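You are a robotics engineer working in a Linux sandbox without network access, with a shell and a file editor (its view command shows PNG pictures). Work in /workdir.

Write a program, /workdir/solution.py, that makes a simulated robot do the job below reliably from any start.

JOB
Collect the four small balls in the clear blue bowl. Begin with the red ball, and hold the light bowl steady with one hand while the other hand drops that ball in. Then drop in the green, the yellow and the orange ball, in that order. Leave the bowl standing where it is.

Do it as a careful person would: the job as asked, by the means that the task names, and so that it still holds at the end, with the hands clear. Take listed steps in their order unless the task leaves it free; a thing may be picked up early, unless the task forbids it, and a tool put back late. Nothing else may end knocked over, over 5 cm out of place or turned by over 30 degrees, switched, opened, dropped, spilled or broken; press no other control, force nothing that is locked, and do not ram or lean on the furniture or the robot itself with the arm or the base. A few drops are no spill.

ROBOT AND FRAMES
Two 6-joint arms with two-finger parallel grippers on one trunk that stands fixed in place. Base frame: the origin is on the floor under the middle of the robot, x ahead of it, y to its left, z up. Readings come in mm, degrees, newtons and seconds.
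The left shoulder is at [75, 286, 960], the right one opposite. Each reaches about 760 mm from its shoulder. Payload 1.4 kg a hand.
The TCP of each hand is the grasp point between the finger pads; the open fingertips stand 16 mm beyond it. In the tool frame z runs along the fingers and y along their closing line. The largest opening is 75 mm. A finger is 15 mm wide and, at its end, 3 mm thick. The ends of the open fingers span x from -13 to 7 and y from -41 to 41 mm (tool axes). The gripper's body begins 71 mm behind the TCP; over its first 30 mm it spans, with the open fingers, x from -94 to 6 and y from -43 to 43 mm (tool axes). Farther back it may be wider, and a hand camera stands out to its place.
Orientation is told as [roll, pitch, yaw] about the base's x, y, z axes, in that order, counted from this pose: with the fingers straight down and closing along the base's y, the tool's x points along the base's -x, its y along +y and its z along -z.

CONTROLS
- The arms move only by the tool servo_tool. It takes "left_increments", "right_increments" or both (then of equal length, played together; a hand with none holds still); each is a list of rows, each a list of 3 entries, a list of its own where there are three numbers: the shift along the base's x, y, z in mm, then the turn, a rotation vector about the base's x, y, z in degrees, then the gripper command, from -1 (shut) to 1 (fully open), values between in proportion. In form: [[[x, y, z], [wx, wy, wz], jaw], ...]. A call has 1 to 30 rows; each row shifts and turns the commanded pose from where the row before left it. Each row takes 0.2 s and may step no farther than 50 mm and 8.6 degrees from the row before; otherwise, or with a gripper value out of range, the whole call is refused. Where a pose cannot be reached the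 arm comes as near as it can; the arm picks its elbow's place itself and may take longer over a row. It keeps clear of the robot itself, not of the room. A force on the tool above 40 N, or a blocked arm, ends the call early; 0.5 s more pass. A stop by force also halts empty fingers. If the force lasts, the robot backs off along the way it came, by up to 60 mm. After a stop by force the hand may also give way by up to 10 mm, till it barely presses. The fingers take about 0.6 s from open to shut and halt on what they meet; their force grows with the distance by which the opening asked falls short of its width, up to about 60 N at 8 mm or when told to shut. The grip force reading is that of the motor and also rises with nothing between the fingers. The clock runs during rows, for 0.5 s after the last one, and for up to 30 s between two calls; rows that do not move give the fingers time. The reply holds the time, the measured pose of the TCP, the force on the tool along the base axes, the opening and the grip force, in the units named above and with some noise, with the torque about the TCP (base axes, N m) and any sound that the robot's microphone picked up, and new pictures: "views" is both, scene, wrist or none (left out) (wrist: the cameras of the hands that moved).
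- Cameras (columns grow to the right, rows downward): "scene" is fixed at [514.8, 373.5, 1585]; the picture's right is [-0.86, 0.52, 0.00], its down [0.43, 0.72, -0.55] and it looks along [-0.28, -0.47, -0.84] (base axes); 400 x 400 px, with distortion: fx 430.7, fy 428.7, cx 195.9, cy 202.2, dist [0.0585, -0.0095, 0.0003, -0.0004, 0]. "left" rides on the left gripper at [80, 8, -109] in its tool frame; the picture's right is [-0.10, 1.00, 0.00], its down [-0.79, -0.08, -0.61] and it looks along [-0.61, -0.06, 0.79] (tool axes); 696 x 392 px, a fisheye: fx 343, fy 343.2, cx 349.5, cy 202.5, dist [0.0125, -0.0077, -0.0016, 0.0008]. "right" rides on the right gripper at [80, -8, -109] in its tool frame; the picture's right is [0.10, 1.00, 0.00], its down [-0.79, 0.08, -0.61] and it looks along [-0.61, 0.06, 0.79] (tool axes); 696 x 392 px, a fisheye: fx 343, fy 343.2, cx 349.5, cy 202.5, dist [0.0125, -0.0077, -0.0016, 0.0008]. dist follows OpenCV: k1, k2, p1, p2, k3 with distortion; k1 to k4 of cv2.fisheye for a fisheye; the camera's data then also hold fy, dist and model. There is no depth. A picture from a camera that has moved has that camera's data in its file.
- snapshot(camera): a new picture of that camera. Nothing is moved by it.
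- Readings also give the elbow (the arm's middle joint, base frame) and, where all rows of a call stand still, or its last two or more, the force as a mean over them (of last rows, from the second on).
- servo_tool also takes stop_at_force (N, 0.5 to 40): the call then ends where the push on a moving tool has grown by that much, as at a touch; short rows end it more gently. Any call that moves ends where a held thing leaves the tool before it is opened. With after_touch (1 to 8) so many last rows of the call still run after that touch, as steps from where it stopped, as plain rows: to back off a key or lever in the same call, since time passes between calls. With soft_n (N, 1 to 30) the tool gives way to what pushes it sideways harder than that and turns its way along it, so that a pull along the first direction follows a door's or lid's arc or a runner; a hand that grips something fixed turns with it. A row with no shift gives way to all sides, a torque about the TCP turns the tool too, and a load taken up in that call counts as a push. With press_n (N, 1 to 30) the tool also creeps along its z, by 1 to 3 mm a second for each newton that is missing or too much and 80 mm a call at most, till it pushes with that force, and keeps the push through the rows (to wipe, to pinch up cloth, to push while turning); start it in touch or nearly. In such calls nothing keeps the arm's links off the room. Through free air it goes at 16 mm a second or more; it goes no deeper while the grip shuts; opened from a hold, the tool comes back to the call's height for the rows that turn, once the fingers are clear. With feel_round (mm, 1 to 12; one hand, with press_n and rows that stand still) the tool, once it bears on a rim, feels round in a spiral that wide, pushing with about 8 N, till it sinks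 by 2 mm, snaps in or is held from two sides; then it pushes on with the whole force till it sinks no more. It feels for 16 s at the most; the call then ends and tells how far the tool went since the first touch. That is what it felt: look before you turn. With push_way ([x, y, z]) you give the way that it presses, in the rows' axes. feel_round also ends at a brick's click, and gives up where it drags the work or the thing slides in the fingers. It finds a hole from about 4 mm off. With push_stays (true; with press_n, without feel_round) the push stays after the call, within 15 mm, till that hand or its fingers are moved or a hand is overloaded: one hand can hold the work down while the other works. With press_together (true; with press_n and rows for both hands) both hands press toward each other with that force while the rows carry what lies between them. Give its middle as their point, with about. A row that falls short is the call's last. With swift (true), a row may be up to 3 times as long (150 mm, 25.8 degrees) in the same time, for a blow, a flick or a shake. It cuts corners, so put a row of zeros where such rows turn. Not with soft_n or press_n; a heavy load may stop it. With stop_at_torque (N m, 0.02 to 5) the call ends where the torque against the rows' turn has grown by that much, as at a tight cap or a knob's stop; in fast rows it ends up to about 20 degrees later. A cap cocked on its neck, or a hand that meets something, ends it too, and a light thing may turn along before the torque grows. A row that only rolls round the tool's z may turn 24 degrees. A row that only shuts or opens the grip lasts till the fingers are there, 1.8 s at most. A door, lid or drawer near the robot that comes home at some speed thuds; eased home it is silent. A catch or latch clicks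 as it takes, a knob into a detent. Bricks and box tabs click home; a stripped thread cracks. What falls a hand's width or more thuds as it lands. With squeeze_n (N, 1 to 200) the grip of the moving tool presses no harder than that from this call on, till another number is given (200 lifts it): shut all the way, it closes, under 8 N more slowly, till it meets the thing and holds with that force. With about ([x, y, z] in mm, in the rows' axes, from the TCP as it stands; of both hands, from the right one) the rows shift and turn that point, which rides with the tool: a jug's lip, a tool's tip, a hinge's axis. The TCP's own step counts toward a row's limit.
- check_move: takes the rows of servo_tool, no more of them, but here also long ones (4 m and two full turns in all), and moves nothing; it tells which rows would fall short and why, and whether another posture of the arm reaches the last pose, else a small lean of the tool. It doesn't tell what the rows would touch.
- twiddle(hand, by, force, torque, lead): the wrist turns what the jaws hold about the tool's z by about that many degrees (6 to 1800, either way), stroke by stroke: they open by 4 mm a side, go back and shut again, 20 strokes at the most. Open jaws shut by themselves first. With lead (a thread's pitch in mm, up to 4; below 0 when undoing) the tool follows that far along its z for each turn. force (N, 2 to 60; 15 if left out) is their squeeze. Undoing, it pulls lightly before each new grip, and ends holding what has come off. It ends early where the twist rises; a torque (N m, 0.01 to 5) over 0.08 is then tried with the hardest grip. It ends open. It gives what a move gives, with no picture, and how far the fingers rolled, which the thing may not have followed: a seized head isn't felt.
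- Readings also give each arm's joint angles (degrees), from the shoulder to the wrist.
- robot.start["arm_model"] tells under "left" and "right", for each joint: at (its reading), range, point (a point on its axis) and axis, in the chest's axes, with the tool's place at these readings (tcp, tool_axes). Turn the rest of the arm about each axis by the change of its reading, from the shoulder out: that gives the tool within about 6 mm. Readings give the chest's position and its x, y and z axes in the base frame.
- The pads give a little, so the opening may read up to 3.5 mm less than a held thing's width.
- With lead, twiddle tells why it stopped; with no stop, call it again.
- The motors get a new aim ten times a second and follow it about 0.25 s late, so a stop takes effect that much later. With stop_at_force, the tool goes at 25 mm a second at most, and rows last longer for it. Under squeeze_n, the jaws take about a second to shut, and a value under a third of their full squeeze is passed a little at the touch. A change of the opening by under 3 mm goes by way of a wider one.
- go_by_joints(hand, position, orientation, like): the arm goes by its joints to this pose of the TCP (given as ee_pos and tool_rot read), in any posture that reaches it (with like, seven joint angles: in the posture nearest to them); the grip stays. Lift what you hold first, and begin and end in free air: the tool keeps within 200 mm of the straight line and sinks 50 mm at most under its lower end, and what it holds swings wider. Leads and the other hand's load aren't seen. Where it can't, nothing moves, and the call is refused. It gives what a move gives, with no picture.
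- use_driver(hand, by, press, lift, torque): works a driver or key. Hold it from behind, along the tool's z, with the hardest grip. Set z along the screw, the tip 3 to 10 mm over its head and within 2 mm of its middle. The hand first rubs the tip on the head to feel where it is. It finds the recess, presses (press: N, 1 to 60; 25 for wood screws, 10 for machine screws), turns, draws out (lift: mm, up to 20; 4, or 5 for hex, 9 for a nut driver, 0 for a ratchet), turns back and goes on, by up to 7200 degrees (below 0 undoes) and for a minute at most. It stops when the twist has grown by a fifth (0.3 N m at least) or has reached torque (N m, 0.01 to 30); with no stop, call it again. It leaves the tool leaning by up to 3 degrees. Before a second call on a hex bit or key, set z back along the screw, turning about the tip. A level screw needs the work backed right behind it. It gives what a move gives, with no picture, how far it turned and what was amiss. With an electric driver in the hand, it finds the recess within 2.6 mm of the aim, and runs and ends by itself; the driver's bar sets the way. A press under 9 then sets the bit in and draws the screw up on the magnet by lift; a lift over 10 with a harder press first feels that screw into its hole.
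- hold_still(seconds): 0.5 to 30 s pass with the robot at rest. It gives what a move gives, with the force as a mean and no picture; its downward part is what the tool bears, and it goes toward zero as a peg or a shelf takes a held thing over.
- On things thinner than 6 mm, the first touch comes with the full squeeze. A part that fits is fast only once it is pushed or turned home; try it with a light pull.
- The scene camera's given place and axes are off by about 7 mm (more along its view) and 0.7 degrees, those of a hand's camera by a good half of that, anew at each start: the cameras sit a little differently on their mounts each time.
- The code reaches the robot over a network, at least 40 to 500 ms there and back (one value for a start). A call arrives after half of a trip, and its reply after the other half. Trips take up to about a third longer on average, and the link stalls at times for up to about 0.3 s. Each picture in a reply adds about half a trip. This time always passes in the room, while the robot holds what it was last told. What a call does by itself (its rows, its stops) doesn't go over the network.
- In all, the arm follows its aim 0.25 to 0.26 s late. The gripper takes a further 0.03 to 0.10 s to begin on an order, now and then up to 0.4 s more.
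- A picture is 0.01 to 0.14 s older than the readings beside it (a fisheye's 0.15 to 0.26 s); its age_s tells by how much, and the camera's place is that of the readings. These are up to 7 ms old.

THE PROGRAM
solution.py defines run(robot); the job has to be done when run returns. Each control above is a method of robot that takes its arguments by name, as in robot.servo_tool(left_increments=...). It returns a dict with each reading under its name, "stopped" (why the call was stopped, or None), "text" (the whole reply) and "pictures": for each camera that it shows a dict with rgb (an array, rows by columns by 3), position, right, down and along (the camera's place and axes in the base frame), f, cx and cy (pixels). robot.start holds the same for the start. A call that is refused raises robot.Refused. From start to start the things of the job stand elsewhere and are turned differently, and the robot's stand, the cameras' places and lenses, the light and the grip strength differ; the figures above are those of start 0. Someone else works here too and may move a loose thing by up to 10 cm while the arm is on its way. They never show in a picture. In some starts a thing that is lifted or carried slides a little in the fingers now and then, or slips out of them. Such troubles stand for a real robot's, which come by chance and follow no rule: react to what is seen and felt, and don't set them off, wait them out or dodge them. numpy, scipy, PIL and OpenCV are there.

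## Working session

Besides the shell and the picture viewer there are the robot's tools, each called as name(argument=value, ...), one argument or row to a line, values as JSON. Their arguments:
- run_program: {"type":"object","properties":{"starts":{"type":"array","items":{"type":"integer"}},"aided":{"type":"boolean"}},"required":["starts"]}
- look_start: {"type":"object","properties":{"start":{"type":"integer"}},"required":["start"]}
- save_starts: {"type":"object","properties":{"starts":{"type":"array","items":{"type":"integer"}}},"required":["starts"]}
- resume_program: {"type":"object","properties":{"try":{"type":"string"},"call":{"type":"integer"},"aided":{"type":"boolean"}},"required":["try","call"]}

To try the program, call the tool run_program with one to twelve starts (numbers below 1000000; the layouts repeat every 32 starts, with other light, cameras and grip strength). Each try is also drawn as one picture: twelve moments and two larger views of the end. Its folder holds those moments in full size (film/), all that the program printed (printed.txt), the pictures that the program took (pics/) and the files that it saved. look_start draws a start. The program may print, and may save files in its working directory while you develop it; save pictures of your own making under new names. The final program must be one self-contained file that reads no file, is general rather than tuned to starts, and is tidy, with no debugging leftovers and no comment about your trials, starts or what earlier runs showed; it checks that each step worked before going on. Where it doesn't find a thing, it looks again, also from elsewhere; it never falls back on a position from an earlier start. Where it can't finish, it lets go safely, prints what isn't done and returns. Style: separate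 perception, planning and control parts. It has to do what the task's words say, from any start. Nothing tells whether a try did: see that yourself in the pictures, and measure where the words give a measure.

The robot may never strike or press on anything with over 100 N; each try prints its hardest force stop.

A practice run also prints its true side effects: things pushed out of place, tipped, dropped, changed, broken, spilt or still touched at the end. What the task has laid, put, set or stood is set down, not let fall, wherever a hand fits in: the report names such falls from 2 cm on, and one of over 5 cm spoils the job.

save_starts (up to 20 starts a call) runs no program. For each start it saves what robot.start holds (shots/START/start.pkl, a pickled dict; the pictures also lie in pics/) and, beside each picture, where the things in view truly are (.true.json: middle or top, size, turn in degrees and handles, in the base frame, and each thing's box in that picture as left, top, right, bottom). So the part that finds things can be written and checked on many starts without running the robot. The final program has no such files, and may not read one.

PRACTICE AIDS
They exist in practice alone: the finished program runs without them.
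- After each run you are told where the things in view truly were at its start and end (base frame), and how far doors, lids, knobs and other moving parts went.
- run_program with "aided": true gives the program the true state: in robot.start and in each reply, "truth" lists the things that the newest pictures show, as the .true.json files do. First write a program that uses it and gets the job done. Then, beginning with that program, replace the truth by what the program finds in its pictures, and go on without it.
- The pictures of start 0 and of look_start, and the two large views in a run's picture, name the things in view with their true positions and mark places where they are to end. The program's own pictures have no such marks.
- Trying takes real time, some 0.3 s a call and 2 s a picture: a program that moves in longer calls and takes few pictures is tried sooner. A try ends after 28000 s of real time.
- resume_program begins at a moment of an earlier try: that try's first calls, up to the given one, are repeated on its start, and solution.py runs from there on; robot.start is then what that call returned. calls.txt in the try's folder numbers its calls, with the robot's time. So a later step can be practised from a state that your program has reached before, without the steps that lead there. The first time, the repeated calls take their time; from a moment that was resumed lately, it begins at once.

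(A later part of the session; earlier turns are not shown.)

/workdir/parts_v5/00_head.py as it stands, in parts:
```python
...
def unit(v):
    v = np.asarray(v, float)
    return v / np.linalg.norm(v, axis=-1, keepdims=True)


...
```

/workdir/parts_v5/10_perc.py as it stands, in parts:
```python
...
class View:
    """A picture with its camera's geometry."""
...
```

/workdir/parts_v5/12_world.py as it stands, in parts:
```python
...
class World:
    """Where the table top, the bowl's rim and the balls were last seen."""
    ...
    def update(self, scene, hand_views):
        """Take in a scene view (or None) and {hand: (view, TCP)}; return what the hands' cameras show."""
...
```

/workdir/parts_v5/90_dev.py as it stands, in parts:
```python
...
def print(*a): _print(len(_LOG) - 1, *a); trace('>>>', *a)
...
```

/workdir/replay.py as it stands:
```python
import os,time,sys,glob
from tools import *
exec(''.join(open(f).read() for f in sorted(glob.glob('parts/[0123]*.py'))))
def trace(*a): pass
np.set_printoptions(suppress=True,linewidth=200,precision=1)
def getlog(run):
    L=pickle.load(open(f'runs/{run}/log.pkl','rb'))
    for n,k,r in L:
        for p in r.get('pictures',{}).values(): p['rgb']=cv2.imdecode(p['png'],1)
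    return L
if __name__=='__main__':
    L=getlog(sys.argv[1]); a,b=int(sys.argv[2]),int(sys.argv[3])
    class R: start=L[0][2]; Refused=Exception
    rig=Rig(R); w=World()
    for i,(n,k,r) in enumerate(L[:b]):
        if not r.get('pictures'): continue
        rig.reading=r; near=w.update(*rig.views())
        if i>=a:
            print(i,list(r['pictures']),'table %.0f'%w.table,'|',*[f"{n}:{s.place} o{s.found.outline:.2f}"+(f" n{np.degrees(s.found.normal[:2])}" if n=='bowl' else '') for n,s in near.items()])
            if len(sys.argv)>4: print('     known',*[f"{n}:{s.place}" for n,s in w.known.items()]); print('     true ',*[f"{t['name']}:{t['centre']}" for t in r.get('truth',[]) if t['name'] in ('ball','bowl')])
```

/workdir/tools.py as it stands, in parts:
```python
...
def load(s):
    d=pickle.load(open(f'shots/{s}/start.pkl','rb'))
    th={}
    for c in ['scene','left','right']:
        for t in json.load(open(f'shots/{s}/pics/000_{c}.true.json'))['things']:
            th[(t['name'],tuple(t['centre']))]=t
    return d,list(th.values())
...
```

run_program(
  starts=[167652,799244,836184,75746,145852,648266,647762,466779,133173,138985,2195,914056],
)

```text
start 167652: the program ran to its end; ended at 218 s after 102 calls; force stops 0; side effects: none; picture: runs/024_start167652/film.png
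truly, at the start (base frame, mm): ball middle [504.0, -156.0, 753.0], turned -175.0 degrees; bowl middle [349.0, 88.0, 778.0], turned 167.0 degrees; ball middle [424.0, 269.0, 753.0], turned 161.0 degrees; ball middle [321.0, -262.0, 753.0], turned 118.0 degrees; ball middle [486.0, 302.0, 753.0], turned 78.0 degrees; ball tray middle [625.0, -485.0, 753.0], turned -90.0 degrees
truly, at the end (base frame, mm): ball middle [335.0, 66.0, 757.0], turned 132.0 degrees; bowl middle [348.0, 87.0, 778.0], turned 168.0 degrees; ball middle [346.0, 113.0, 757.0], turned -90.0 degrees; ball middle [374.0, 84.0, 757.0], turned 43.0 degrees; ball middle [348.0, 87.0, 764.0], turned 60.0 degrees; ball tray middle [625.0, -485.0, 753.0], turned -90.0 degrees
All four balls are in the bowl.

start 799244: the program ran to its end; ended at 204 s after 105 calls; force stops 0; side effects: none; picture: runs/024_start799244/film.png
truly, at the start (base frame, mm): ball middle [437.0, -221.0, 753.0], turned -143.0 degrees; bowl middle [460.0, -7.0, 778.0], turned -94.0 degrees; ball middle [425.0, 112.0, 753.0], turned 24.0 degrees; ball middle [523.0, -315.0, 753.0], turned 171.0 degrees; ball middle [445.0, 350.0, 753.0], turned 76.0 degrees
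truly, at the end (base frame, mm): ball middle [441.0, -25.0, 757.0], turned -140.0 degrees; bowl middle [462.0, -9.0, 778.0], turned -93.0 degrees; ball middle [478.0, 11.0, 757.0], turned 62.0 degrees; ball middle [480.0, -26.0, 757.0], turned -130.0 degrees; ball middle [461.0, -9.0, 763.0], turned -46.0 degrees
All four balls are in the bowl.

start 836184: the program ran to its end; ended at 239 s after 102 calls; force stops 0; side effects: none; picture: runs/024_start836184/film.png
truly, at the start (base frame, mm): ball middle [401.0, -203.0, 753.0], turned 97.0 degrees; bowl middle [386.0, 24.0, 778.0], turned -58.0 degrees; ball middle [521.0, 77.0, 753.0], turned -71.0 degrees; ball middle [529.0, -247.0, 753.0], turned 63.0 degrees; ball middle [507.0, 214.0, 753.0], turned 31.0 degrees
truly, at the end (base frame, mm): ball middle [401.0, 4.0, 757.0], turned 5.0 degrees; bowl middle [384.0, 22.0, 778.0], turned -60.0 degrees; ball middle [367.0, 40.0, 757.0], turned -121.0 degrees; ball middle [360.0, 15.0, 757.0], turned 61.0 degrees; ball middle [393.0, 32.0, 757.0], turned -77.0 degrees; ball tray middle [625.0, -535.0, 753.0], turned -90.0 degrees
All four balls are in the bowl.

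start 75746: the program ran to its end; ended at 226 s after 102 calls; force stops 0; side effects: none; picture: runs/024_start75746/film.png
truly, at the start (base frame, mm): ball middle [396.0, -157.0, 753.0], turned -33.0 degrees; bowl middle [361.0, 86.0, 778.0], turned 22.0 degrees; ball middle [527.0, 138.0, 753.0], turned -114.0 degrees; ball middle [445.0, -259.0, 753.0], turned -78.0 degrees; ball middle [443.0, 259.0, 753.0], turned 86.0 degrees
truly, at the end (base frame, mm): ball middle [380.0, 102.0, 757.0], turned -60.0 degrees; bowl middle [362.0, 84.0, 778.0], turned 25.0 degrees; ball middle [341.0, 86.0, 757.0], turned -101.0 degrees; ball middle [371.0, 60.0, 757.0], turned 59.0 degrees; ball middle [380.0, 80.0, 772.0], turned 105.0 degrees; ball tray middle [625.0, -485.0, 753.0], turned -90.0 degrees
All four balls are in the bowl.

start 145852: the program ran to its end; ended at 202 s after 105 calls; force stops 0; side effects: none; picture: runs/024_start145852/film.png
truly, at the start (base frame, mm): ball middle [524.0, -261.0, 753.0], turned 38.0 degrees; bowl middle [409.0, 95.0, 778.0], turned -23.0 degrees; ball middle [433.0, 228.0, 753.0], turned -126.0 degrees; ball middle [426.0, -261.0, 753.0], turned 37.0 degrees; ball middle [445.0, 317.0, 753.0], turned 116.0 degrees
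truly, at the end (base frame, mm): ball middle [413.0, 72.0, 757.0], turned -13.0 degrees; bowl middle [407.0, 95.0, 778.0], turned -24.0 degrees; ball middle [399.0, 119.0, 757.0], turned -156.0 degrees; ball middle [422.0, 105.0, 757.0], turned 80.0 degrees; ball middle [387.0, 84.0, 757.0], turned 88.0 degrees; ball tray middle [625.0, -535.0, 753.0], turned -90.0 degrees
All four balls are in the bowl.

start 648266: the program ran to its end; ended at 223 s after 105 calls; force stops 0; side effects: none; picture: runs/024_start648266/film.png
truly, at the start (base frame, mm): ball middle [494.0, -319.0, 753.0], turned 135.0 degrees; bowl middle [514.0, -68.0, 778.0], turned 165.0 degrees; ball middle [433.0, 82.0, 753.0], turned 22.0 degrees; ball middle [394.0, -223.0, 753.0], turned 4.0 degrees; ball middle [455.0, 322.0, 753.0], turned -152.0 degrees
truly, at the end (base frame, mm): ball middle [489.0, -75.0, 757.0], turned 118.0 degrees; bowl middle [514.0, -69.0, 778.0], turned 165.0 degrees; ball middle [506.0, -44.0, 757.0], turned 4.0 degrees; ball middle [537.0, -58.0, 757.0], turned 104.0 degrees; ball middle [522.0, -85.0, 757.0], turned 128.0 degrees
All four balls are in the bowl.

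start 647762: the program ran to its end; ended at 219 s after 104 calls; force stops 0; side effects: none; picture: runs/024_start647762/film.png
truly, at the start (base frame, mm): ball middle [486.0, -195.0, 753.0], turned 88.0 degrees; bowl middle [356.0, 51.0, 778.0], turned -161.0 degrees; ball middle [472.0, 84.0, 753.0], turned -104.0 degrees; ball middle [309.0, -134.0, 753.0], turned 119.0 degrees; ball middle [388.0, 394.0, 753.0], turned 115.0 degrees; ball tray middle [625.0, -435.0, 753.0], turned -90.0 degrees
truly, at the end (base frame, mm): ball middle [360.0, 25.0, 757.0], turned 57.0 degrees; bowl middle [353.0, 49.0, 778.0], turned -163.0 degrees; ball middle [372.0, 67.0, 757.0], turned 108.0 degrees; ball middle [328.0, 56.0, 757.0], turned -109.0 degrees; ball middle [353.0, 50.0, 763.0], turned 18.0 degrees; ball tray middle [625.0, -435.0, 753.0], turned -90.0 degrees
All four balls are in the bowl.

start 466779: the program ran to its end; ended at 230 s after 102 calls; force stops 0; side effects: none; picture: runs/024_start466779/film.png
truly, at the start (base frame, mm): ball middle [581.0, -61.0, 753.0], turned 172.0 degrees; bowl middle [413.0, -1.0, 778.0], turned 165.0 degrees; ball middle [469.0, 231.0, 753.0], turned -27.0 degrees; ball middle [486.0, -211.0, 753.0], turned -9.0 degrees; ball middle [426.0, 367.0, 753.0], turned -35.0 degrees
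truly, at the end (base frame, mm): ball middle [395.0, -24.0, 757.0], turned -179.0 degrees; bowl middle [409.0, -2.0, 778.0], turned 159.0 degrees; ball middle [403.0, 23.0, 757.0], turned 76.0 degrees; ball middle [430.0, -16.0, 757.0], turned 107.0 degrees; ball middle [409.0, -2.0, 763.0], turned -65.0 degrees
All four balls are in the bowl.

start 133173: the program ran to its end; ended at 209 s after 102 calls; force stops 0; side effects: none; picture: runs/024_start133173/film.png
truly, at the start (base frame, mm): ball middle [403.0, -201.0, 753.0], turned 24.0 degrees; bowl middle [337.0, -79.0, 778.0], turned 2.0 degrees; ball middle [302.0, 127.0, 753.0], turned 83.0 degrees; ball middle [284.0, -246.0, 753.0], turned 115.0 degrees; ball middle [476.0, 102.0, 753.0], turned 68.0 degrees
truly, at the end (base frame, mm): ball middle [337.0, -56.0, 757.0], turned -11.0 degrees; bowl middle [335.0, -81.0, 778.0], turned 1.0 degrees; ball middle [342.0, -106.0, 757.0], turned -43.0 degrees; ball middle [317.0, -98.0, 757.0], turned 97.0 degrees; ball middle [337.0, -81.0, 763.0], turned 93.0 degrees; ball tray middle [575.0, -535.0, 753.0], turned -90.0 degrees
All four balls are in the bowl.

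start 138985: the program ran to its end; ended at 198 s after 102 calls; force stops 0; side effects: none; picture: runs/024_start138985/film.png
truly, at the start (base frame, mm): ball middle [466.0, -158.0, 753.0], turned -132.0 degrees; bowl middle [372.0, 80.0, 778.0], turned 18.0 degrees; ball middle [507.0, 276.0, 753.0], turned -103.0 degrees; ball middle [493.0, -298.0, 753.0], turned -105.0 degrees; ball middle [424.0, 354.0, 753.0], turned -16.0 degrees; ball tray middle [625.0, -485.0, 753.0], turned -90.0 degrees
truly, at the end (base frame, mm): ball middle [380.0, 104.0, 757.0], turned 82.0 degrees; bowl middle [371.0, 80.0, 778.0], turned 19.0 degrees; ball middle [360.0, 59.0, 757.0], turned 77.0 degrees; ball middle [390.0, 68.0, 757.0], turned 47.0 degrees; ball middle [352.0, 91.0, 757.0], turned -64.0 degrees; ball tray middle [625.0, -485.0, 753.0], turned -90.0 degrees
All four balls are in the bowl.

start 2195: the program ran to its end; ended at 194 s after 104 calls; force stops 0; side effects: none; picture: runs/024_start2195/film.png
truly, at the start (base frame, mm): ball middle [424.0, -122.0, 753.0], turned 82.0 degrees; bowl middle [400.0, -4.0, 778.0], turned 108.0 degrees; ball middle [463.0, 253.0, 753.0], turned 91.0 degrees; ball middle [317.0, -214.0, 753.0], turned 34.0 degrees; ball middle [364.0, 146.0, 753.0], turned 51.0 degrees; ball tray middle [575.0, -485.0, 753.0], turned -90.0 degrees
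truly, at the end (base frame, mm): ball middle [408.0, -26.0, 757.0], turned 155.0 degrees; bowl middle [399.0, -3.0, 778.0], turned 107.0 degrees; ball middle [398.0, 16.0, 757.0], turned 32.0 degrees; ball middle [376.0, -4.0, 757.0], turned 118.0 degrees; ball middle [398.0, -7.0, 772.0], turned -2.0 degrees; ball tray middle [575.0, -485.0, 753.0], turned -90.0 degrees
All four balls are in the bowl.

start 914056: the program ran to its end; ended at 232 s after 103 calls; force stops 0; side effects: none; picture: runs/024_start914056/film.png
truly, at the start (base frame, mm): ball middle [527.0, -187.0, 753.0], turned 16.0 degrees; bowl middle [421.0, 53.0, 778.0], turned -59.0 degrees; ball middle [420.0, 240.0, 753.0], turned 25.0 degrees; ball middle [374.0, -142.0, 753.0], turned 3.0 degrees; ball middle [564.0, 146.0, 753.0], turned -126.0 degrees
truly, at the end (base frame, mm): ball middle [428.0, 76.0, 757.0], turned -34.0 degrees; bowl middle [420.0, 51.0, 778.0], turned -59.0 degrees; ball middle [417.0, 49.0, 757.0], turned 12.0 degrees; ball middle [438.0, 34.0, 757.0], turned 137.0 degrees; ball middle [392.0, 55.0, 761.0], turned -121.0 degrees
All four balls are in the bowl.
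```

run_program(
  starts=[5894,219953,811501,226255,174237,915107,174885,303649,329191,208878,565728,919007],
)

```text
start 5894: the program ran to its end; ended at 201 s after 102 calls; force stops 0; side effects: none; picture: runs/025_start5894/film.png
truly, at the start (base frame, mm): ball middle [588.0, -178.0, 753.0], turned -21.0 degrees; bowl middle [378.0, -33.0, 778.0], turned -29.0 degrees; ball middle [416.0, 194.0, 753.0], turned 147.0 degrees; ball middle [617.0, -283.0, 753.0], turned 107.0 degrees; ball middle [476.0, 110.0, 753.0], turned 82.0 degrees
truly, at the end (base frame, mm): ball middle [400.0, -44.0, 757.0], turned -163.0 degrees; bowl middle [378.0, -33.0, 778.0], turned -28.0 degrees; ball middle [353.0, -35.0, 757.0], turned 27.0 degrees; ball middle [395.0, -15.0, 757.0], turned 107.0 degrees; ball middle [371.0, -55.0, 757.0], turned 23.0 degrees
truly, parts that move: laptop enter key slides from 0 (shut) to 2 (open) mm: -0 at the start, -0 to -0 on the way, -0 at the end; laptop power button slides from 0 (shut) to 1 (open) mm: -0 at the start, -0 to -0 on the way, -0 at the end
All four balls are in the bowl.

start 219953: the program ran to its end; ended at 206 s after 102 calls; force stops 0; side effects: none; picture: runs/025_start219953/film.png
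truly, at the start (base frame, mm): ball middle [449.0, -119.0, 753.0], turned -52.0 degrees; bowl middle [354.0, 32.0, 778.0], turned -147.0 degrees; ball middle [483.0, 123.0, 753.0], turned 19.0 degrees; ball middle [346.0, -137.0, 753.0], turned 160.0 degrees; ball middle [417.0, 299.0, 753.0], turned 55.0 degrees; ball tray middle [575.0, -485.0, 753.0], turned -90.0 degrees
truly, at the end (base frame, mm): ball middle [367.0, 8.0, 757.0], turned -151.0 degrees; bowl middle [353.0, 29.0, 778.0], turned -148.0 degrees; ball middle [328.0, 38.0, 757.0], turned 128.0 degrees; ball middle [375.0, 43.0, 757.0], turned 155.0 degrees; ball middle [353.0, 30.0, 762.0], turned 13.0 degrees; ball tray middle [575.0, -485.0, 753.0], turned -90.0 degrees
All four balls are in the bowl.

start 811501: the program ran to its end; ended at 228 s after 102 calls; force stops 0; side effects: none; picture: runs/025_start811501/film.png
truly, at the start (base frame, mm): ball middle [486.0, -180.0, 753.0], turned 58.0 degrees; bowl middle [379.0, 27.0, 778.0], turned -15.0 degrees; ball middle [403.0, 301.0, 753.0], turned -113.0 degrees; ball middle [482.0, -289.0, 753.0], turned 147.0 degrees; ball middle [351.0, 205.0, 753.0], turned 28.0 degrees; ball tray middle [625.0, -435.0, 753.0], turned -90.0 degrees
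truly, at the end (base frame, mm): ball middle [361.0, 7.0, 757.0], turned -85.0 degrees; bowl middle [379.0, 25.0, 778.0], turned -15.0 degrees; ball middle [402.0, 14.0, 757.0], turned -89.0 degrees; ball middle [372.0, 31.0, 757.0], turned 100.0 degrees; ball middle [382.0, 10.0, 774.0], turned 9.0 degrees; ball tray middle [625.0, -435.0, 753.0], turned -90.0 degrees
All four balls are in the bowl.

start 226255: the program ran to its end; ended at 204 s after 102 calls; force stops 0; side effects: none; picture: runs/025_start226255/film.png
truly, at the start (base frame, mm): ball middle [488.0, -235.0, 753.0], turned 21.0 degrees; bowl middle [507.0, -15.0, 778.0], turned 40.0 degrees; ball middle [554.0, 158.0, 753.0], turned 90.0 degrees; ball middle [514.0, -293.0, 753.0], turned -43.0 degrees; ball middle [380.0, 179.0, 753.0], turned -69.0 degrees
truly, at the end (base frame, mm): ball middle [515.0, 0.0, 757.0], turned -100.0 degrees; bowl middle [504.0, -20.0, 778.0], turned 41.0 degrees; ball middle [499.0, -43.0, 757.0], turned -98.0 degrees; ball middle [480.0, -14.0, 757.0], turned -107.0 degrees; ball middle [523.0, -26.0, 757.0], turned -40.0 degrees
All four balls are in the bowl.

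start 174237: the program ran to its end; ended at 199 s after 103 calls; force stops 0; side effects: none; picture: runs/025_start174237/film.png
truly, at the start (base frame, mm): ball middle [554.0, -215.0, 753.0], turned -56.0 degrees; bowl middle [451.0, 79.0, 778.0], turned -42.0 degrees; ball middle [529.0, 281.0, 753.0], turned -113.0 degrees; ball middle [517.0, -293.0, 753.0], turned -83.0 degrees; ball middle [561.0, 353.0, 753.0], turned 21.0 degrees
truly, at the end (base frame, mm): ball middle [464.0, 57.0, 757.0], turned -144.0 degrees; bowl middle [449.0, 77.0, 778.0], turned -43.0 degrees; ball middle [433.0, 96.0, 757.0], turned -134.0 degrees; ball middle [463.0, 92.0, 757.0], turned -17.0 degrees; ball middle [438.0, 54.0, 757.0], turned -24.0 degrees
truly, parts that move: laptop power button slides from 0 (shut) to 1 (open) mm: -0 at the start, -0 to -0 on the way, -0 at the end; laptop enter key slides from 0 (shut) to 2 (open) mm: -0 at the start, -0 to -0 on the way, -0 at the end
All four balls are in the bowl.

start 915107: the program ran to its end; ended at 230 s after 110 calls; force stops 0; side effects: none; picture: runs/025_start915107/film.png
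truly, at the start (base frame, mm): ball middle [560.0, -191.0, 753.0], turned 76.0 degrees; bowl middle [471.0, -43.0, 778.0], turned 65.0 degrees; ball middle [506.0, 97.0, 753.0], turned 107.0 degrees; ball middle [391.0, -173.0, 753.0], turned 160.0 degrees; ball middle [394.0, 96.0, 753.0], turned 165.0 degrees
truly, at the end (base frame, mm): ball middle [471.0, -72.0, 757.0], turned 40.0 degrees; bowl middle [473.0, -47.0, 778.0], turned 65.0 degrees; ball middle [484.0, -23.0, 757.0], turned 174.0 degrees; ball middle [448.0, -52.0, 757.0], turned -134.0 degrees; ball middle [474.0, -47.0, 764.0], turned -165.0 degrees
Trying again: the red ball is not where it was.
All four balls are in the bowl.

start 174885: the program ran to its end; ended at 200 s after 102 calls; force stops 0; side effects: none; picture: runs/025_start174885/film.png
truly, at the start (base frame, mm): ball middle [406.0, -181.0, 753.0], turned -24.0 degrees; bowl middle [429.0, -59.0, 778.0], turned -76.0 degrees; ball middle [489.0, 71.0, 753.0], turned 173.0 degrees; ball middle [440.0, -370.0, 753.0], turned -10.0 degrees; ball middle [528.0, 215.0, 753.0], turned -63.0 degrees
truly, at the end (base frame, mm): ball middle [416.0, -37.0, 757.0], turned 17.0 degrees; bowl middle [427.0, -60.0, 778.0], turned -78.0 degrees; ball middle [437.0, -83.0, 757.0], turned -122.0 degrees; ball middle [424.0, -61.0, 763.0], turned 33.0 degrees; ball middle [398.0, -57.0, 763.0], turned -151.0 degrees
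All four balls are in the bowl.

start 303649: the program ran to its end; ended at 203 s after 104 calls; force stops 0; side effects: none; picture: runs/025_start303649/film.png
truly, at the start (base frame, mm): ball middle [357.0, -227.0, 753.0], turned 4.0 degrees; bowl middle [353.0, -81.0, 778.0], turned 166.0 degrees; ball middle [393.0, 147.0, 753.0], turned -93.0 degrees; ball middle [312.0, -243.0, 753.0], turned 98.0 degrees; ball middle [316.0, 265.0, 753.0], turned -75.0 degrees
truly, at the end (base frame, mm): ball middle [370.0, -97.0, 757.0], turned 3.0 degrees; bowl middle [352.0, -82.0, 778.0], turned 165.0 degrees; ball middle [327.0, -73.0, 757.0], turned -148.0 degrees; ball middle [367.0, -63.0, 757.0], turned -158.0 degrees; ball middle [343.0, -95.0, 757.0], turned -119.0 degrees; ball tray middle [575.0, -485.0, 753.0], turned -90.0 degrees
All four balls are in the bowl.

start 329191: the program ran to its end; ended at 227 s after 109 calls; force stops 0; side effects: none; picture: runs/025_start329191/film.png
truly, at the start (base frame, mm): ball middle [392.0, 85.0, 753.0], turned -55.0 degrees; bowl middle [231.0, 202.0, 778.0], turned 100.0 degrees; ball middle [83.0, 499.0, 753.0], turned 84.0 degrees; ball middle [320.0, 94.0, 753.0], turned 135.0 degrees; ball middle [247.0, 398.0, 753.0], turned -48.0 degrees; plastic table sheet middle [548.0, 477.0, 741.0], its own corners [[33.0, 686.0, 740.0], [768.0, -53.0, 740.0], [1084.0, 265.0, 740.0], [473.0, 878.0, 740.0]], 100% lying open
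truly, at the end (base frame, mm): ball middle [214.0, 179.0, 757.0], turned 160.0 degrees; bowl middle [227.0, 201.0, 778.0], turned 98.0 degrees; ball middle [250.0, 199.0, 757.0], turned 171.0 degrees; ball middle [237.0, 224.0, 757.0], turned 159.0 degrees; ball middle [218.0, 205.0, 757.0], turned -39.0 degrees; plastic table sheet middle [548.0, 477.0, 741.0], its own corners [[33.0, 686.0, 740.0], [768.0, -53.0, 740.0], [1084.0, 265.0, 740.0], [473.0, 878.0, 740.0]], 100% lying open
Trying again: the bowl is not where it was.
Aiming again: the bowl is harder to get at than it seemed.
All four balls are in the bowl.

start 208878: the program ran to its end; ended at 207 s after 102 calls; force stops 0; side effects: none; picture: runs/025_start208878/film.png
truly, at the start (base frame, mm): ball middle [485.0, -192.0, 753.0], turned 15.0 degrees; bowl middle [390.0, -15.0, 778.0], turned 32.0 degrees; ball middle [379.0, 194.0, 753.0], turned -59.0 degrees; ball middle [369.0, -146.0, 753.0], turned -18.0 degrees; ball middle [292.0, 287.0, 753.0], turned -168.0 degrees; ball tray middle [575.0, -485.0, 753.0], turned -90.0 degrees
truly, at the end (base frame, mm): ball middle [397.0, -40.0, 757.0], turned 43.0 degrees; bowl middle [389.0, -15.0, 778.0], turned 31.0 degrees; ball middle [391.0, 11.0, 758.0], turned 63.0 degrees; ball middle [364.0, -20.0, 757.0], turned 130.0 degrees; ball middle [390.0, -15.0, 762.0], turned 137.0 degrees; ball tray middle [575.0, -485.0, 753.0], turned -90.0 degrees
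All four balls are in the bowl.

start 565728: the program ran to its end; ended at 206 s after 102 calls; force stops 0; side effects: none; picture: runs/025_start565728/film.png
truly, at the start (base frame, mm): ball middle [444.0, -283.0, 753.0], turned 114.0 degrees; bowl middle [400.0, -98.0, 778.0], turned 102.0 degrees; ball middle [439.0, 66.0, 753.0], turned 179.0 degrees; ball middle [514.0, -211.0, 753.0], turned -52.0 degrees; ball middle [382.0, 168.0, 753.0], turned 126.0 degrees
truly, at the end (base frame, mm): ball middle [400.0, -75.0, 757.0], turned -144.0 degrees; bowl middle [399.0, -100.0, 778.0], turned 102.0 degrees; ball middle [422.0, -112.0, 757.0], turned -63.0 degrees; ball middle [398.0, -101.0, 757.0], turned -15.0 degrees; ball middle [372.0, -103.0, 761.0], turned 53.0 degrees
All four balls are in the bowl.

start 919007: the program ran to its end; ended at 205 s after 106 calls; force stops 0; side effects: none; picture: runs/025_start919007/film.png
truly, at the start (base frame, mm): ball middle [352.0, -120.0, 753.0], turned -57.0 degrees; bowl middle [471.0, -12.0, 778.0], turned -2.0 degrees; ball middle [401.0, 134.0, 753.0], turned 88.0 degrees; ball middle [530.0, -328.0, 753.0], turned -175.0 degrees; ball middle [386.0, 242.0, 753.0], turned 74.0 degrees
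truly, at the end (base frame, mm): ball middle [482.0, -36.0, 757.0], turned -37.0 degrees; bowl middle [473.0, -13.0, 778.0], turned 0.0 degrees; ball middle [471.0, 11.0, 757.0], turned 70.0 degrees; ball middle [449.0, -23.0, 757.0], turned 138.0 degrees; ball middle [492.0, -11.0, 757.0], turned 83.0 degrees; ball tray middle [625.0, -485.0, 753.0], turned -90.0 degrees
All four balls are in the bowl.
```

View /workdir/runs/024_start466779/film.png

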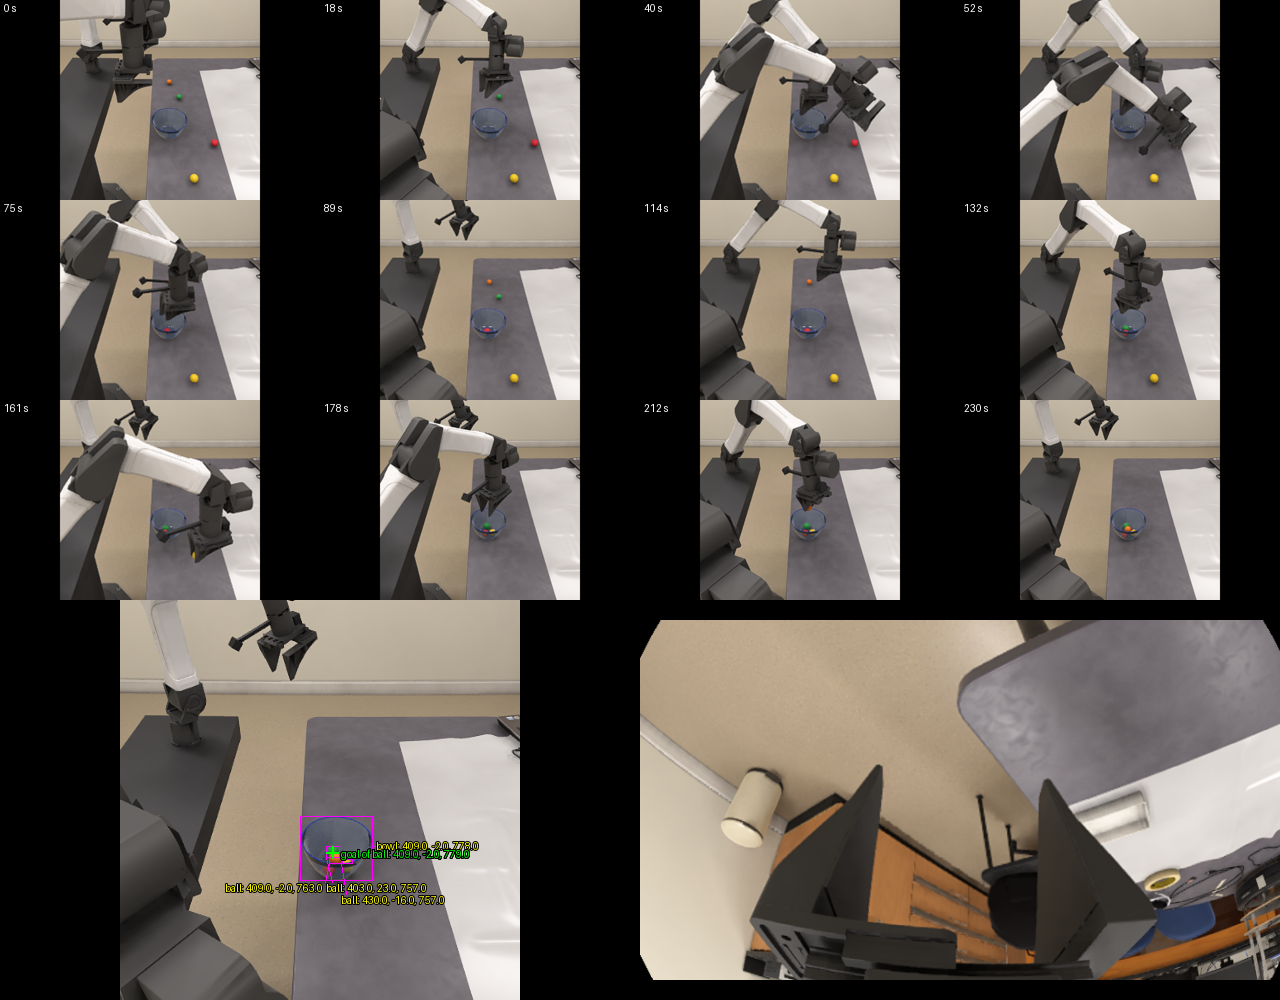

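```bash
cd /workdir && for s in 915107 329191; do ls runs/025_start$s runs/025_start$s/pics | head -50 | tr '\n' ' '; echo; head -32 runs/025_start$s/calls.txt | cut -c1-150; done; cat runs/025_start915107/pics/000_left.json | head -c 900
```

```text
runs/025_start915107: calls.txt film film.png pics printed.txt solution.py  runs/025_start915107/pics: 000_left.json 000_left.png 000_right.json 000_right.png 000_scene.json 000_scene.png 002_left.json 002_left.png 005_right.json 005_right.png 008_left.json 008_left.png 008_scene.json 008_scene.png 011_left.json 011_left.png 014_left.json 014_left.png 016_left.json 016_left.png 019_left.json 019_left.png 021_left.json 021_left.png 024_left.json 024_left.png 027_right.json 027_right.png 027_scene.json 027_scene.png 028_right.json 028_right.png 028_scene.json 028_scene.png 029_right.json 029_right.png 029_scene.json 029_scene.png 032_right.json 032_right.png 032_scene.json 
1 4.4 s servo_tool
2 5.3 s servo_tool
3 8.1 s servo_tool
4 9.0 s servo_tool
5 16.2 s servo_tool
6 17.1 s servo_tool
7 19.4 s servo_tool
8 20.9 s servo_tool
9 21.8 s servo_tool
10 24.0 s servo_tool
11 24.9 s servo_tool
12 27.1 s servo_tool
13 28.0 s servo_tool
14 30.5 s servo_tool
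15 31.5 s servo_tool
16 34.0 s servo_tool
17 34.9 s servo_tool
18 38.9 s servo_tool
19 39.8 s servo_tool
20 44.1 s servo_tool
21 45.0 s servo_tool
22 46.6 s servo_tool
23 48.2 s servo_tool
24 53.4 s servo_tool
25 54.4 s servo_tool
26 56.6 s servo_tool
27 58.5 s servo_tool
28 59.4 s servo_tool
29 61.7 s servo_tool
30 62.6 s servo_tool
31 64.5 s servo_tool
32 65.5 s servo_tool
runs/025_start329191: calls.txt film film.png pics printed.txt solution.py  runs/025_start329191/pics: 000_left.json 000_left.png 000_right.json 000_right.png 000_scene.json 000_scene.png 002_left.json 002_left.png 005_right.json 005_right.png 008_left.json 008_left.png 008_scene.json 008_scene.png 009_left.json 009_left.png 009_scene.json 009_scene.png 010_left.json 010_left.png 010_scene.json 010_scene.png 013_left.json 013_left.png 013_scene.json 013_scene.png 016_left.json 016_left.png 019_left.json 019_left.png 021_left.json 021_left.png 024_left.json 024_left.png 026_left.json 026_left.png 029_right.json 029_right.png 029_scene.json 029_scene.png 032_right.json 
1 3.2 s servo_tool
2 4.0 s servo_tool
3 6.9 s servo_tool
4 7.8 s servo_tool
5 15.8 s servo_tool
6 16.7 s servo_tool
7 18.3 s servo_tool
8 19.9 s servo_tool
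9 33.3 s servo_tool
10 34.2 s servo_tool
11 36.3 s servo_tool
12 37.8 s servo_tool
13 38.7 s servo_tool
14 40.8 s servo_tool
15 41.7 s servo_tool
16 43.9 s servo_tool
17 44.8 s servo_tool
18 47.2 s servo_tool
19 48.1 s servo_tool
20 51.3 s servo_tool
21 52.2 s servo_tool
22 57.5 s servo_tool
23 58.4 s servo_tool
24 60.7 s servo_tool
25 62.8 s servo_tool
26 63.7 s servo_tool
27 66.0 s servo_tool
28 66.9 s servo_tool
29 68.6 s servo_tool
30 69.5 s servo_tool
31 72.6 s servo_tool
32 74.8 s servo_tool
{"position": [182.7, 82.9, 1117.9], "right": [0.1032, 0.9946, -0.0091], "down": [0.7885, -0.0762, 0.6103], "along": [0.6063, -0.0701, -0.7921], "f": 343.0, "cx": 349.5, "cy": 202.5, "fy": 343.2, "dist": [0.0125, -0.0077, -0.0016, 0.0008], "model": "fisheye", "age_s": 0.249}
```

View /workdir/runs/025_start915107/film.png

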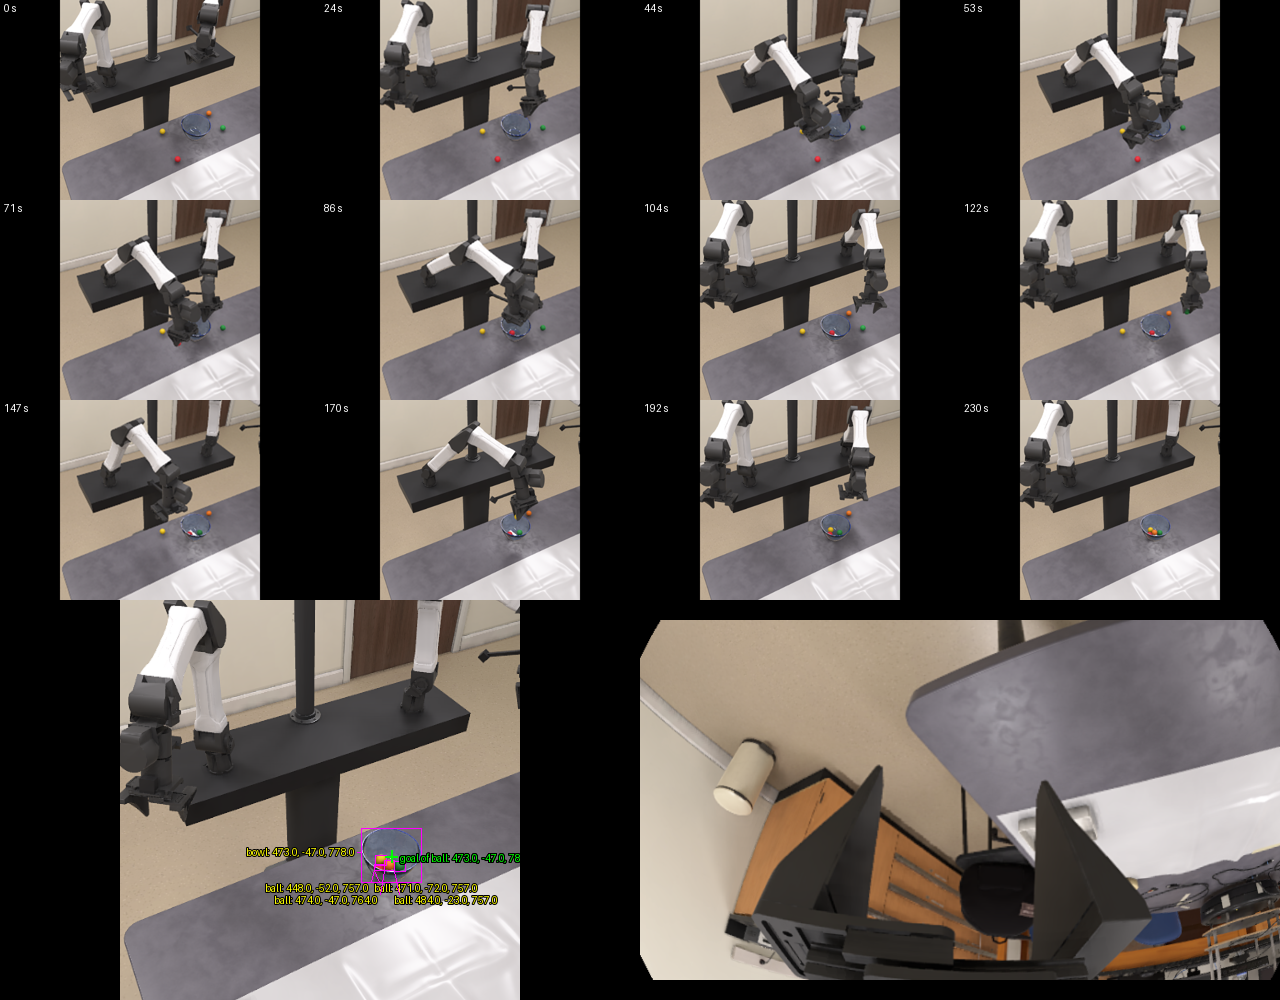

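```bash
cd /workdir && cat > ev21.py <<'E'
from replay import *
run,last=sys.argv[1],int(sys.argv[2])
w=World(); ims=[]
for n in sorted({os.path.basename(f)[:3] for f in glob.glob(f'runs/{run}/pics/*.png')}):
    if int(n)>last: break
    scene=None; hv={}
    for cam in ('scene','left','right'):
        f=f'runs/{run}/pics/{n}_{cam}'
        if not os.path.exists(f+'.png'): continue
        p=json.load(open(f+'.json')); p['rgb']=cv2.imread(f+'.png')[...,::-1].copy(); v=View(p)
        if cam=='scene': scene=v
        else:
            s=1 if cam=='right' else -1
            A=unit([[.1*s,1,0],[-.79,.08*s,-.61],[-.61,.06*s,.79]]); R=v.axes.T@A
            hv[cam]=(v,v.origin-R@[80,-8*s,-109])
    near=w.update(scene,hv)
    print(n,list(hv),'scene' if scene else '','table %.0f'%w.table,*[f"{k}:{s.place} o{s.found.outline:.2f} s{s.spread:.0f}" for k,s in near.items() if k in sys.argv[3:]],'| known',*[f"{k}:{s.place} s{s.spread:.0f}" for k,s in w.known.items() if k in sys.argv[3:]])
E
python3 ev21.py 025_start915107 30 red; python3 ev21.py 025_start329191 48 bowl
```

```text
000 ['left', 'right'] scene table 727 | known red:[ 553.6 -194.4  737.4] s20
002 ['left']  table 727 | known red:[ 553.6 -194.4  737.4] s20
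005 ['right']  table 727 red:[ 592.3 -198.5  762.6] o1.00 s34 | known red:[ 553.6 -194.4  737.4] s20
008 ['left'] scene table 733 red:[ 567.7 -186.1  741.4] o0.72 s23 | known red:[ 562.7 -184.1  744.2] s10
011 ['left']  table 733 red:[ 569.4 -184.3  741.4] o0.68 s22 | known red:[ 562.7 -184.1  744.2] s10
014 ['left']  table 734 | known red:[ 562.7 -184.1  744.2] s10
016 ['left']  table 734 | known red:[ 562.7 -184.1  744.2] s10
019 ['left']  table 735 | known red:[ 562.7 -184.1  744.2] s10
021 ['left']  table 735 | known red:[ 562.7 -184.1  744.2] s10
024 ['left']  table 735 red:[ 514.8 -147.5  767.8] o0.43 s20 | known red:[ 514.8 -147.5  767.8] s20
027 ['right'] scene table 735 red:[ 551.8 -196.4  751.7] o1.00 s11 | known red:[ 551.8 -196.4  751.7] s11
028 ['right'] scene table 735 red:[ 551.8 -196.5  751.8] o1.00 s11 | known red:[ 551.8 -196.5  751.8] s11
029 ['right'] scene table 735 red:[ 551.7 -196.3  752.1] o1.00 s11 | known red:[ 551.7 -196.3  752.1] s11
000 ['left', 'right'] scene table 745 bowl:[223.9 178.3 821.2] o0.97 s21 | known bowl:[264.6 196.9 820.4] s20
002 ['left']  table 745 | known bowl:[264.6 196.9 820.4] s20
005 ['right']  table 745 | known bowl:[264.6 196.9 820.4] s20
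008 ['left'] scene table 747 bowl:[231.3 187.3 827. ] o0.91 s11 | known bowl:[231.3 187.3 827. ] s11
009 ['left'] scene table 747 bowl:[231.3 187.3 826.9] o0.93 s11 | known bowl:[231.3 187.3 826.9] s11
010 ['left'] scene table 748 bowl:[231.3 187.4 827. ] o0.93 s11 | known bowl:[231.3 187.4 827. ] s11
013 ['left'] scene table 748 bowl:[224.8 188.5 827.3] o0.93 s10 | known bowl:[224.8 188.5 827.3] s10
016 ['left']  table 749 bowl:[227.  189.8 828.5] o0.90 s9 | known bowl:[227.  189.8 828.5] s9
019 ['left']  table 750 bowl:[228.7 190.7 827.9] o0.86 s8 | known bowl:[228.7 190.7 827.9] s8
021 ['left']  table 750 bowl:[230.2 192.8 826.9] o0.84 s7 | known bowl:[230.2 192.8 826.9] s7
024 ['left']  table 750 bowl:[230.2 192.7 827.1] o0.83 s7 | known bowl:[230.2 192.7 827.1] s7
026 ['left']  table 751 bowl:[229.  193.8 827.7] o0.73 s7 | known bowl:[229.  193.8 827.7] s7
029 ['right'] scene table 751 bowl:[225.8 211.3 830.1] o0.59 s19 | known bowl:[229.  193.8 827.7] s7
032 ['right']  table 751 | known bowl:[229.  193.8 827.7] s7
035 ['right']  table 751 | known bowl:[229.  193.8 827.7] s7
037 ['right']  table 751 | known bowl:[229.  193.8 827.7] s7
043 ['right'] scene table 751 bowl:[225.  214.7 829.7] o0.51 s9 | known bowl:[225.  214.7 829.7] s9
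044 ['right'] scene table 751 bowl:[225.1 214.6 829.6] o0.51 s9 | known bowl:[225.1 214.6 829.6] s9
046 ['right'] scene table 751 bowl:[227.6 213.9 829.9] o0.53 s8 | known bowl:[227.6 213.9 829.9] s8
048 ['right']  table 752 bowl:[228.3 212.9 829.7] o0.47 s6 | known bowl:[228.3 212.9 829.7] s6
```

```bash
cd /workdir && md5sum solution.py && wc -l solution.py && ls
```

```text
7f2a9e292100eadf8a6daaab36392902  solution.py
1332 solution.py
__pycache__
build.sh
cam.py
ev1.py
ev10.py
ev11.py
ev12.py
ev13.py
ev14.py
ev15.py
ev16.py
ev17.pkl
ev17.py
ev18.py
ev19.pkl
ev19.py
ev2.py
ev20.py
ev21.py
ev3.py
ev4.py
ev5.py
ev6.py
ev6_b.txt
ev6_c.txt
ev6_lean.txt
ev6s.py
ev7.py
ev8.py
ev9.py
parts
parts_v1
parts_v2
parts_v3
parts_v4
parts_v5
pics
replay.py
runs
shots
solution.py
start0
stat1.py
tools.py
view
```

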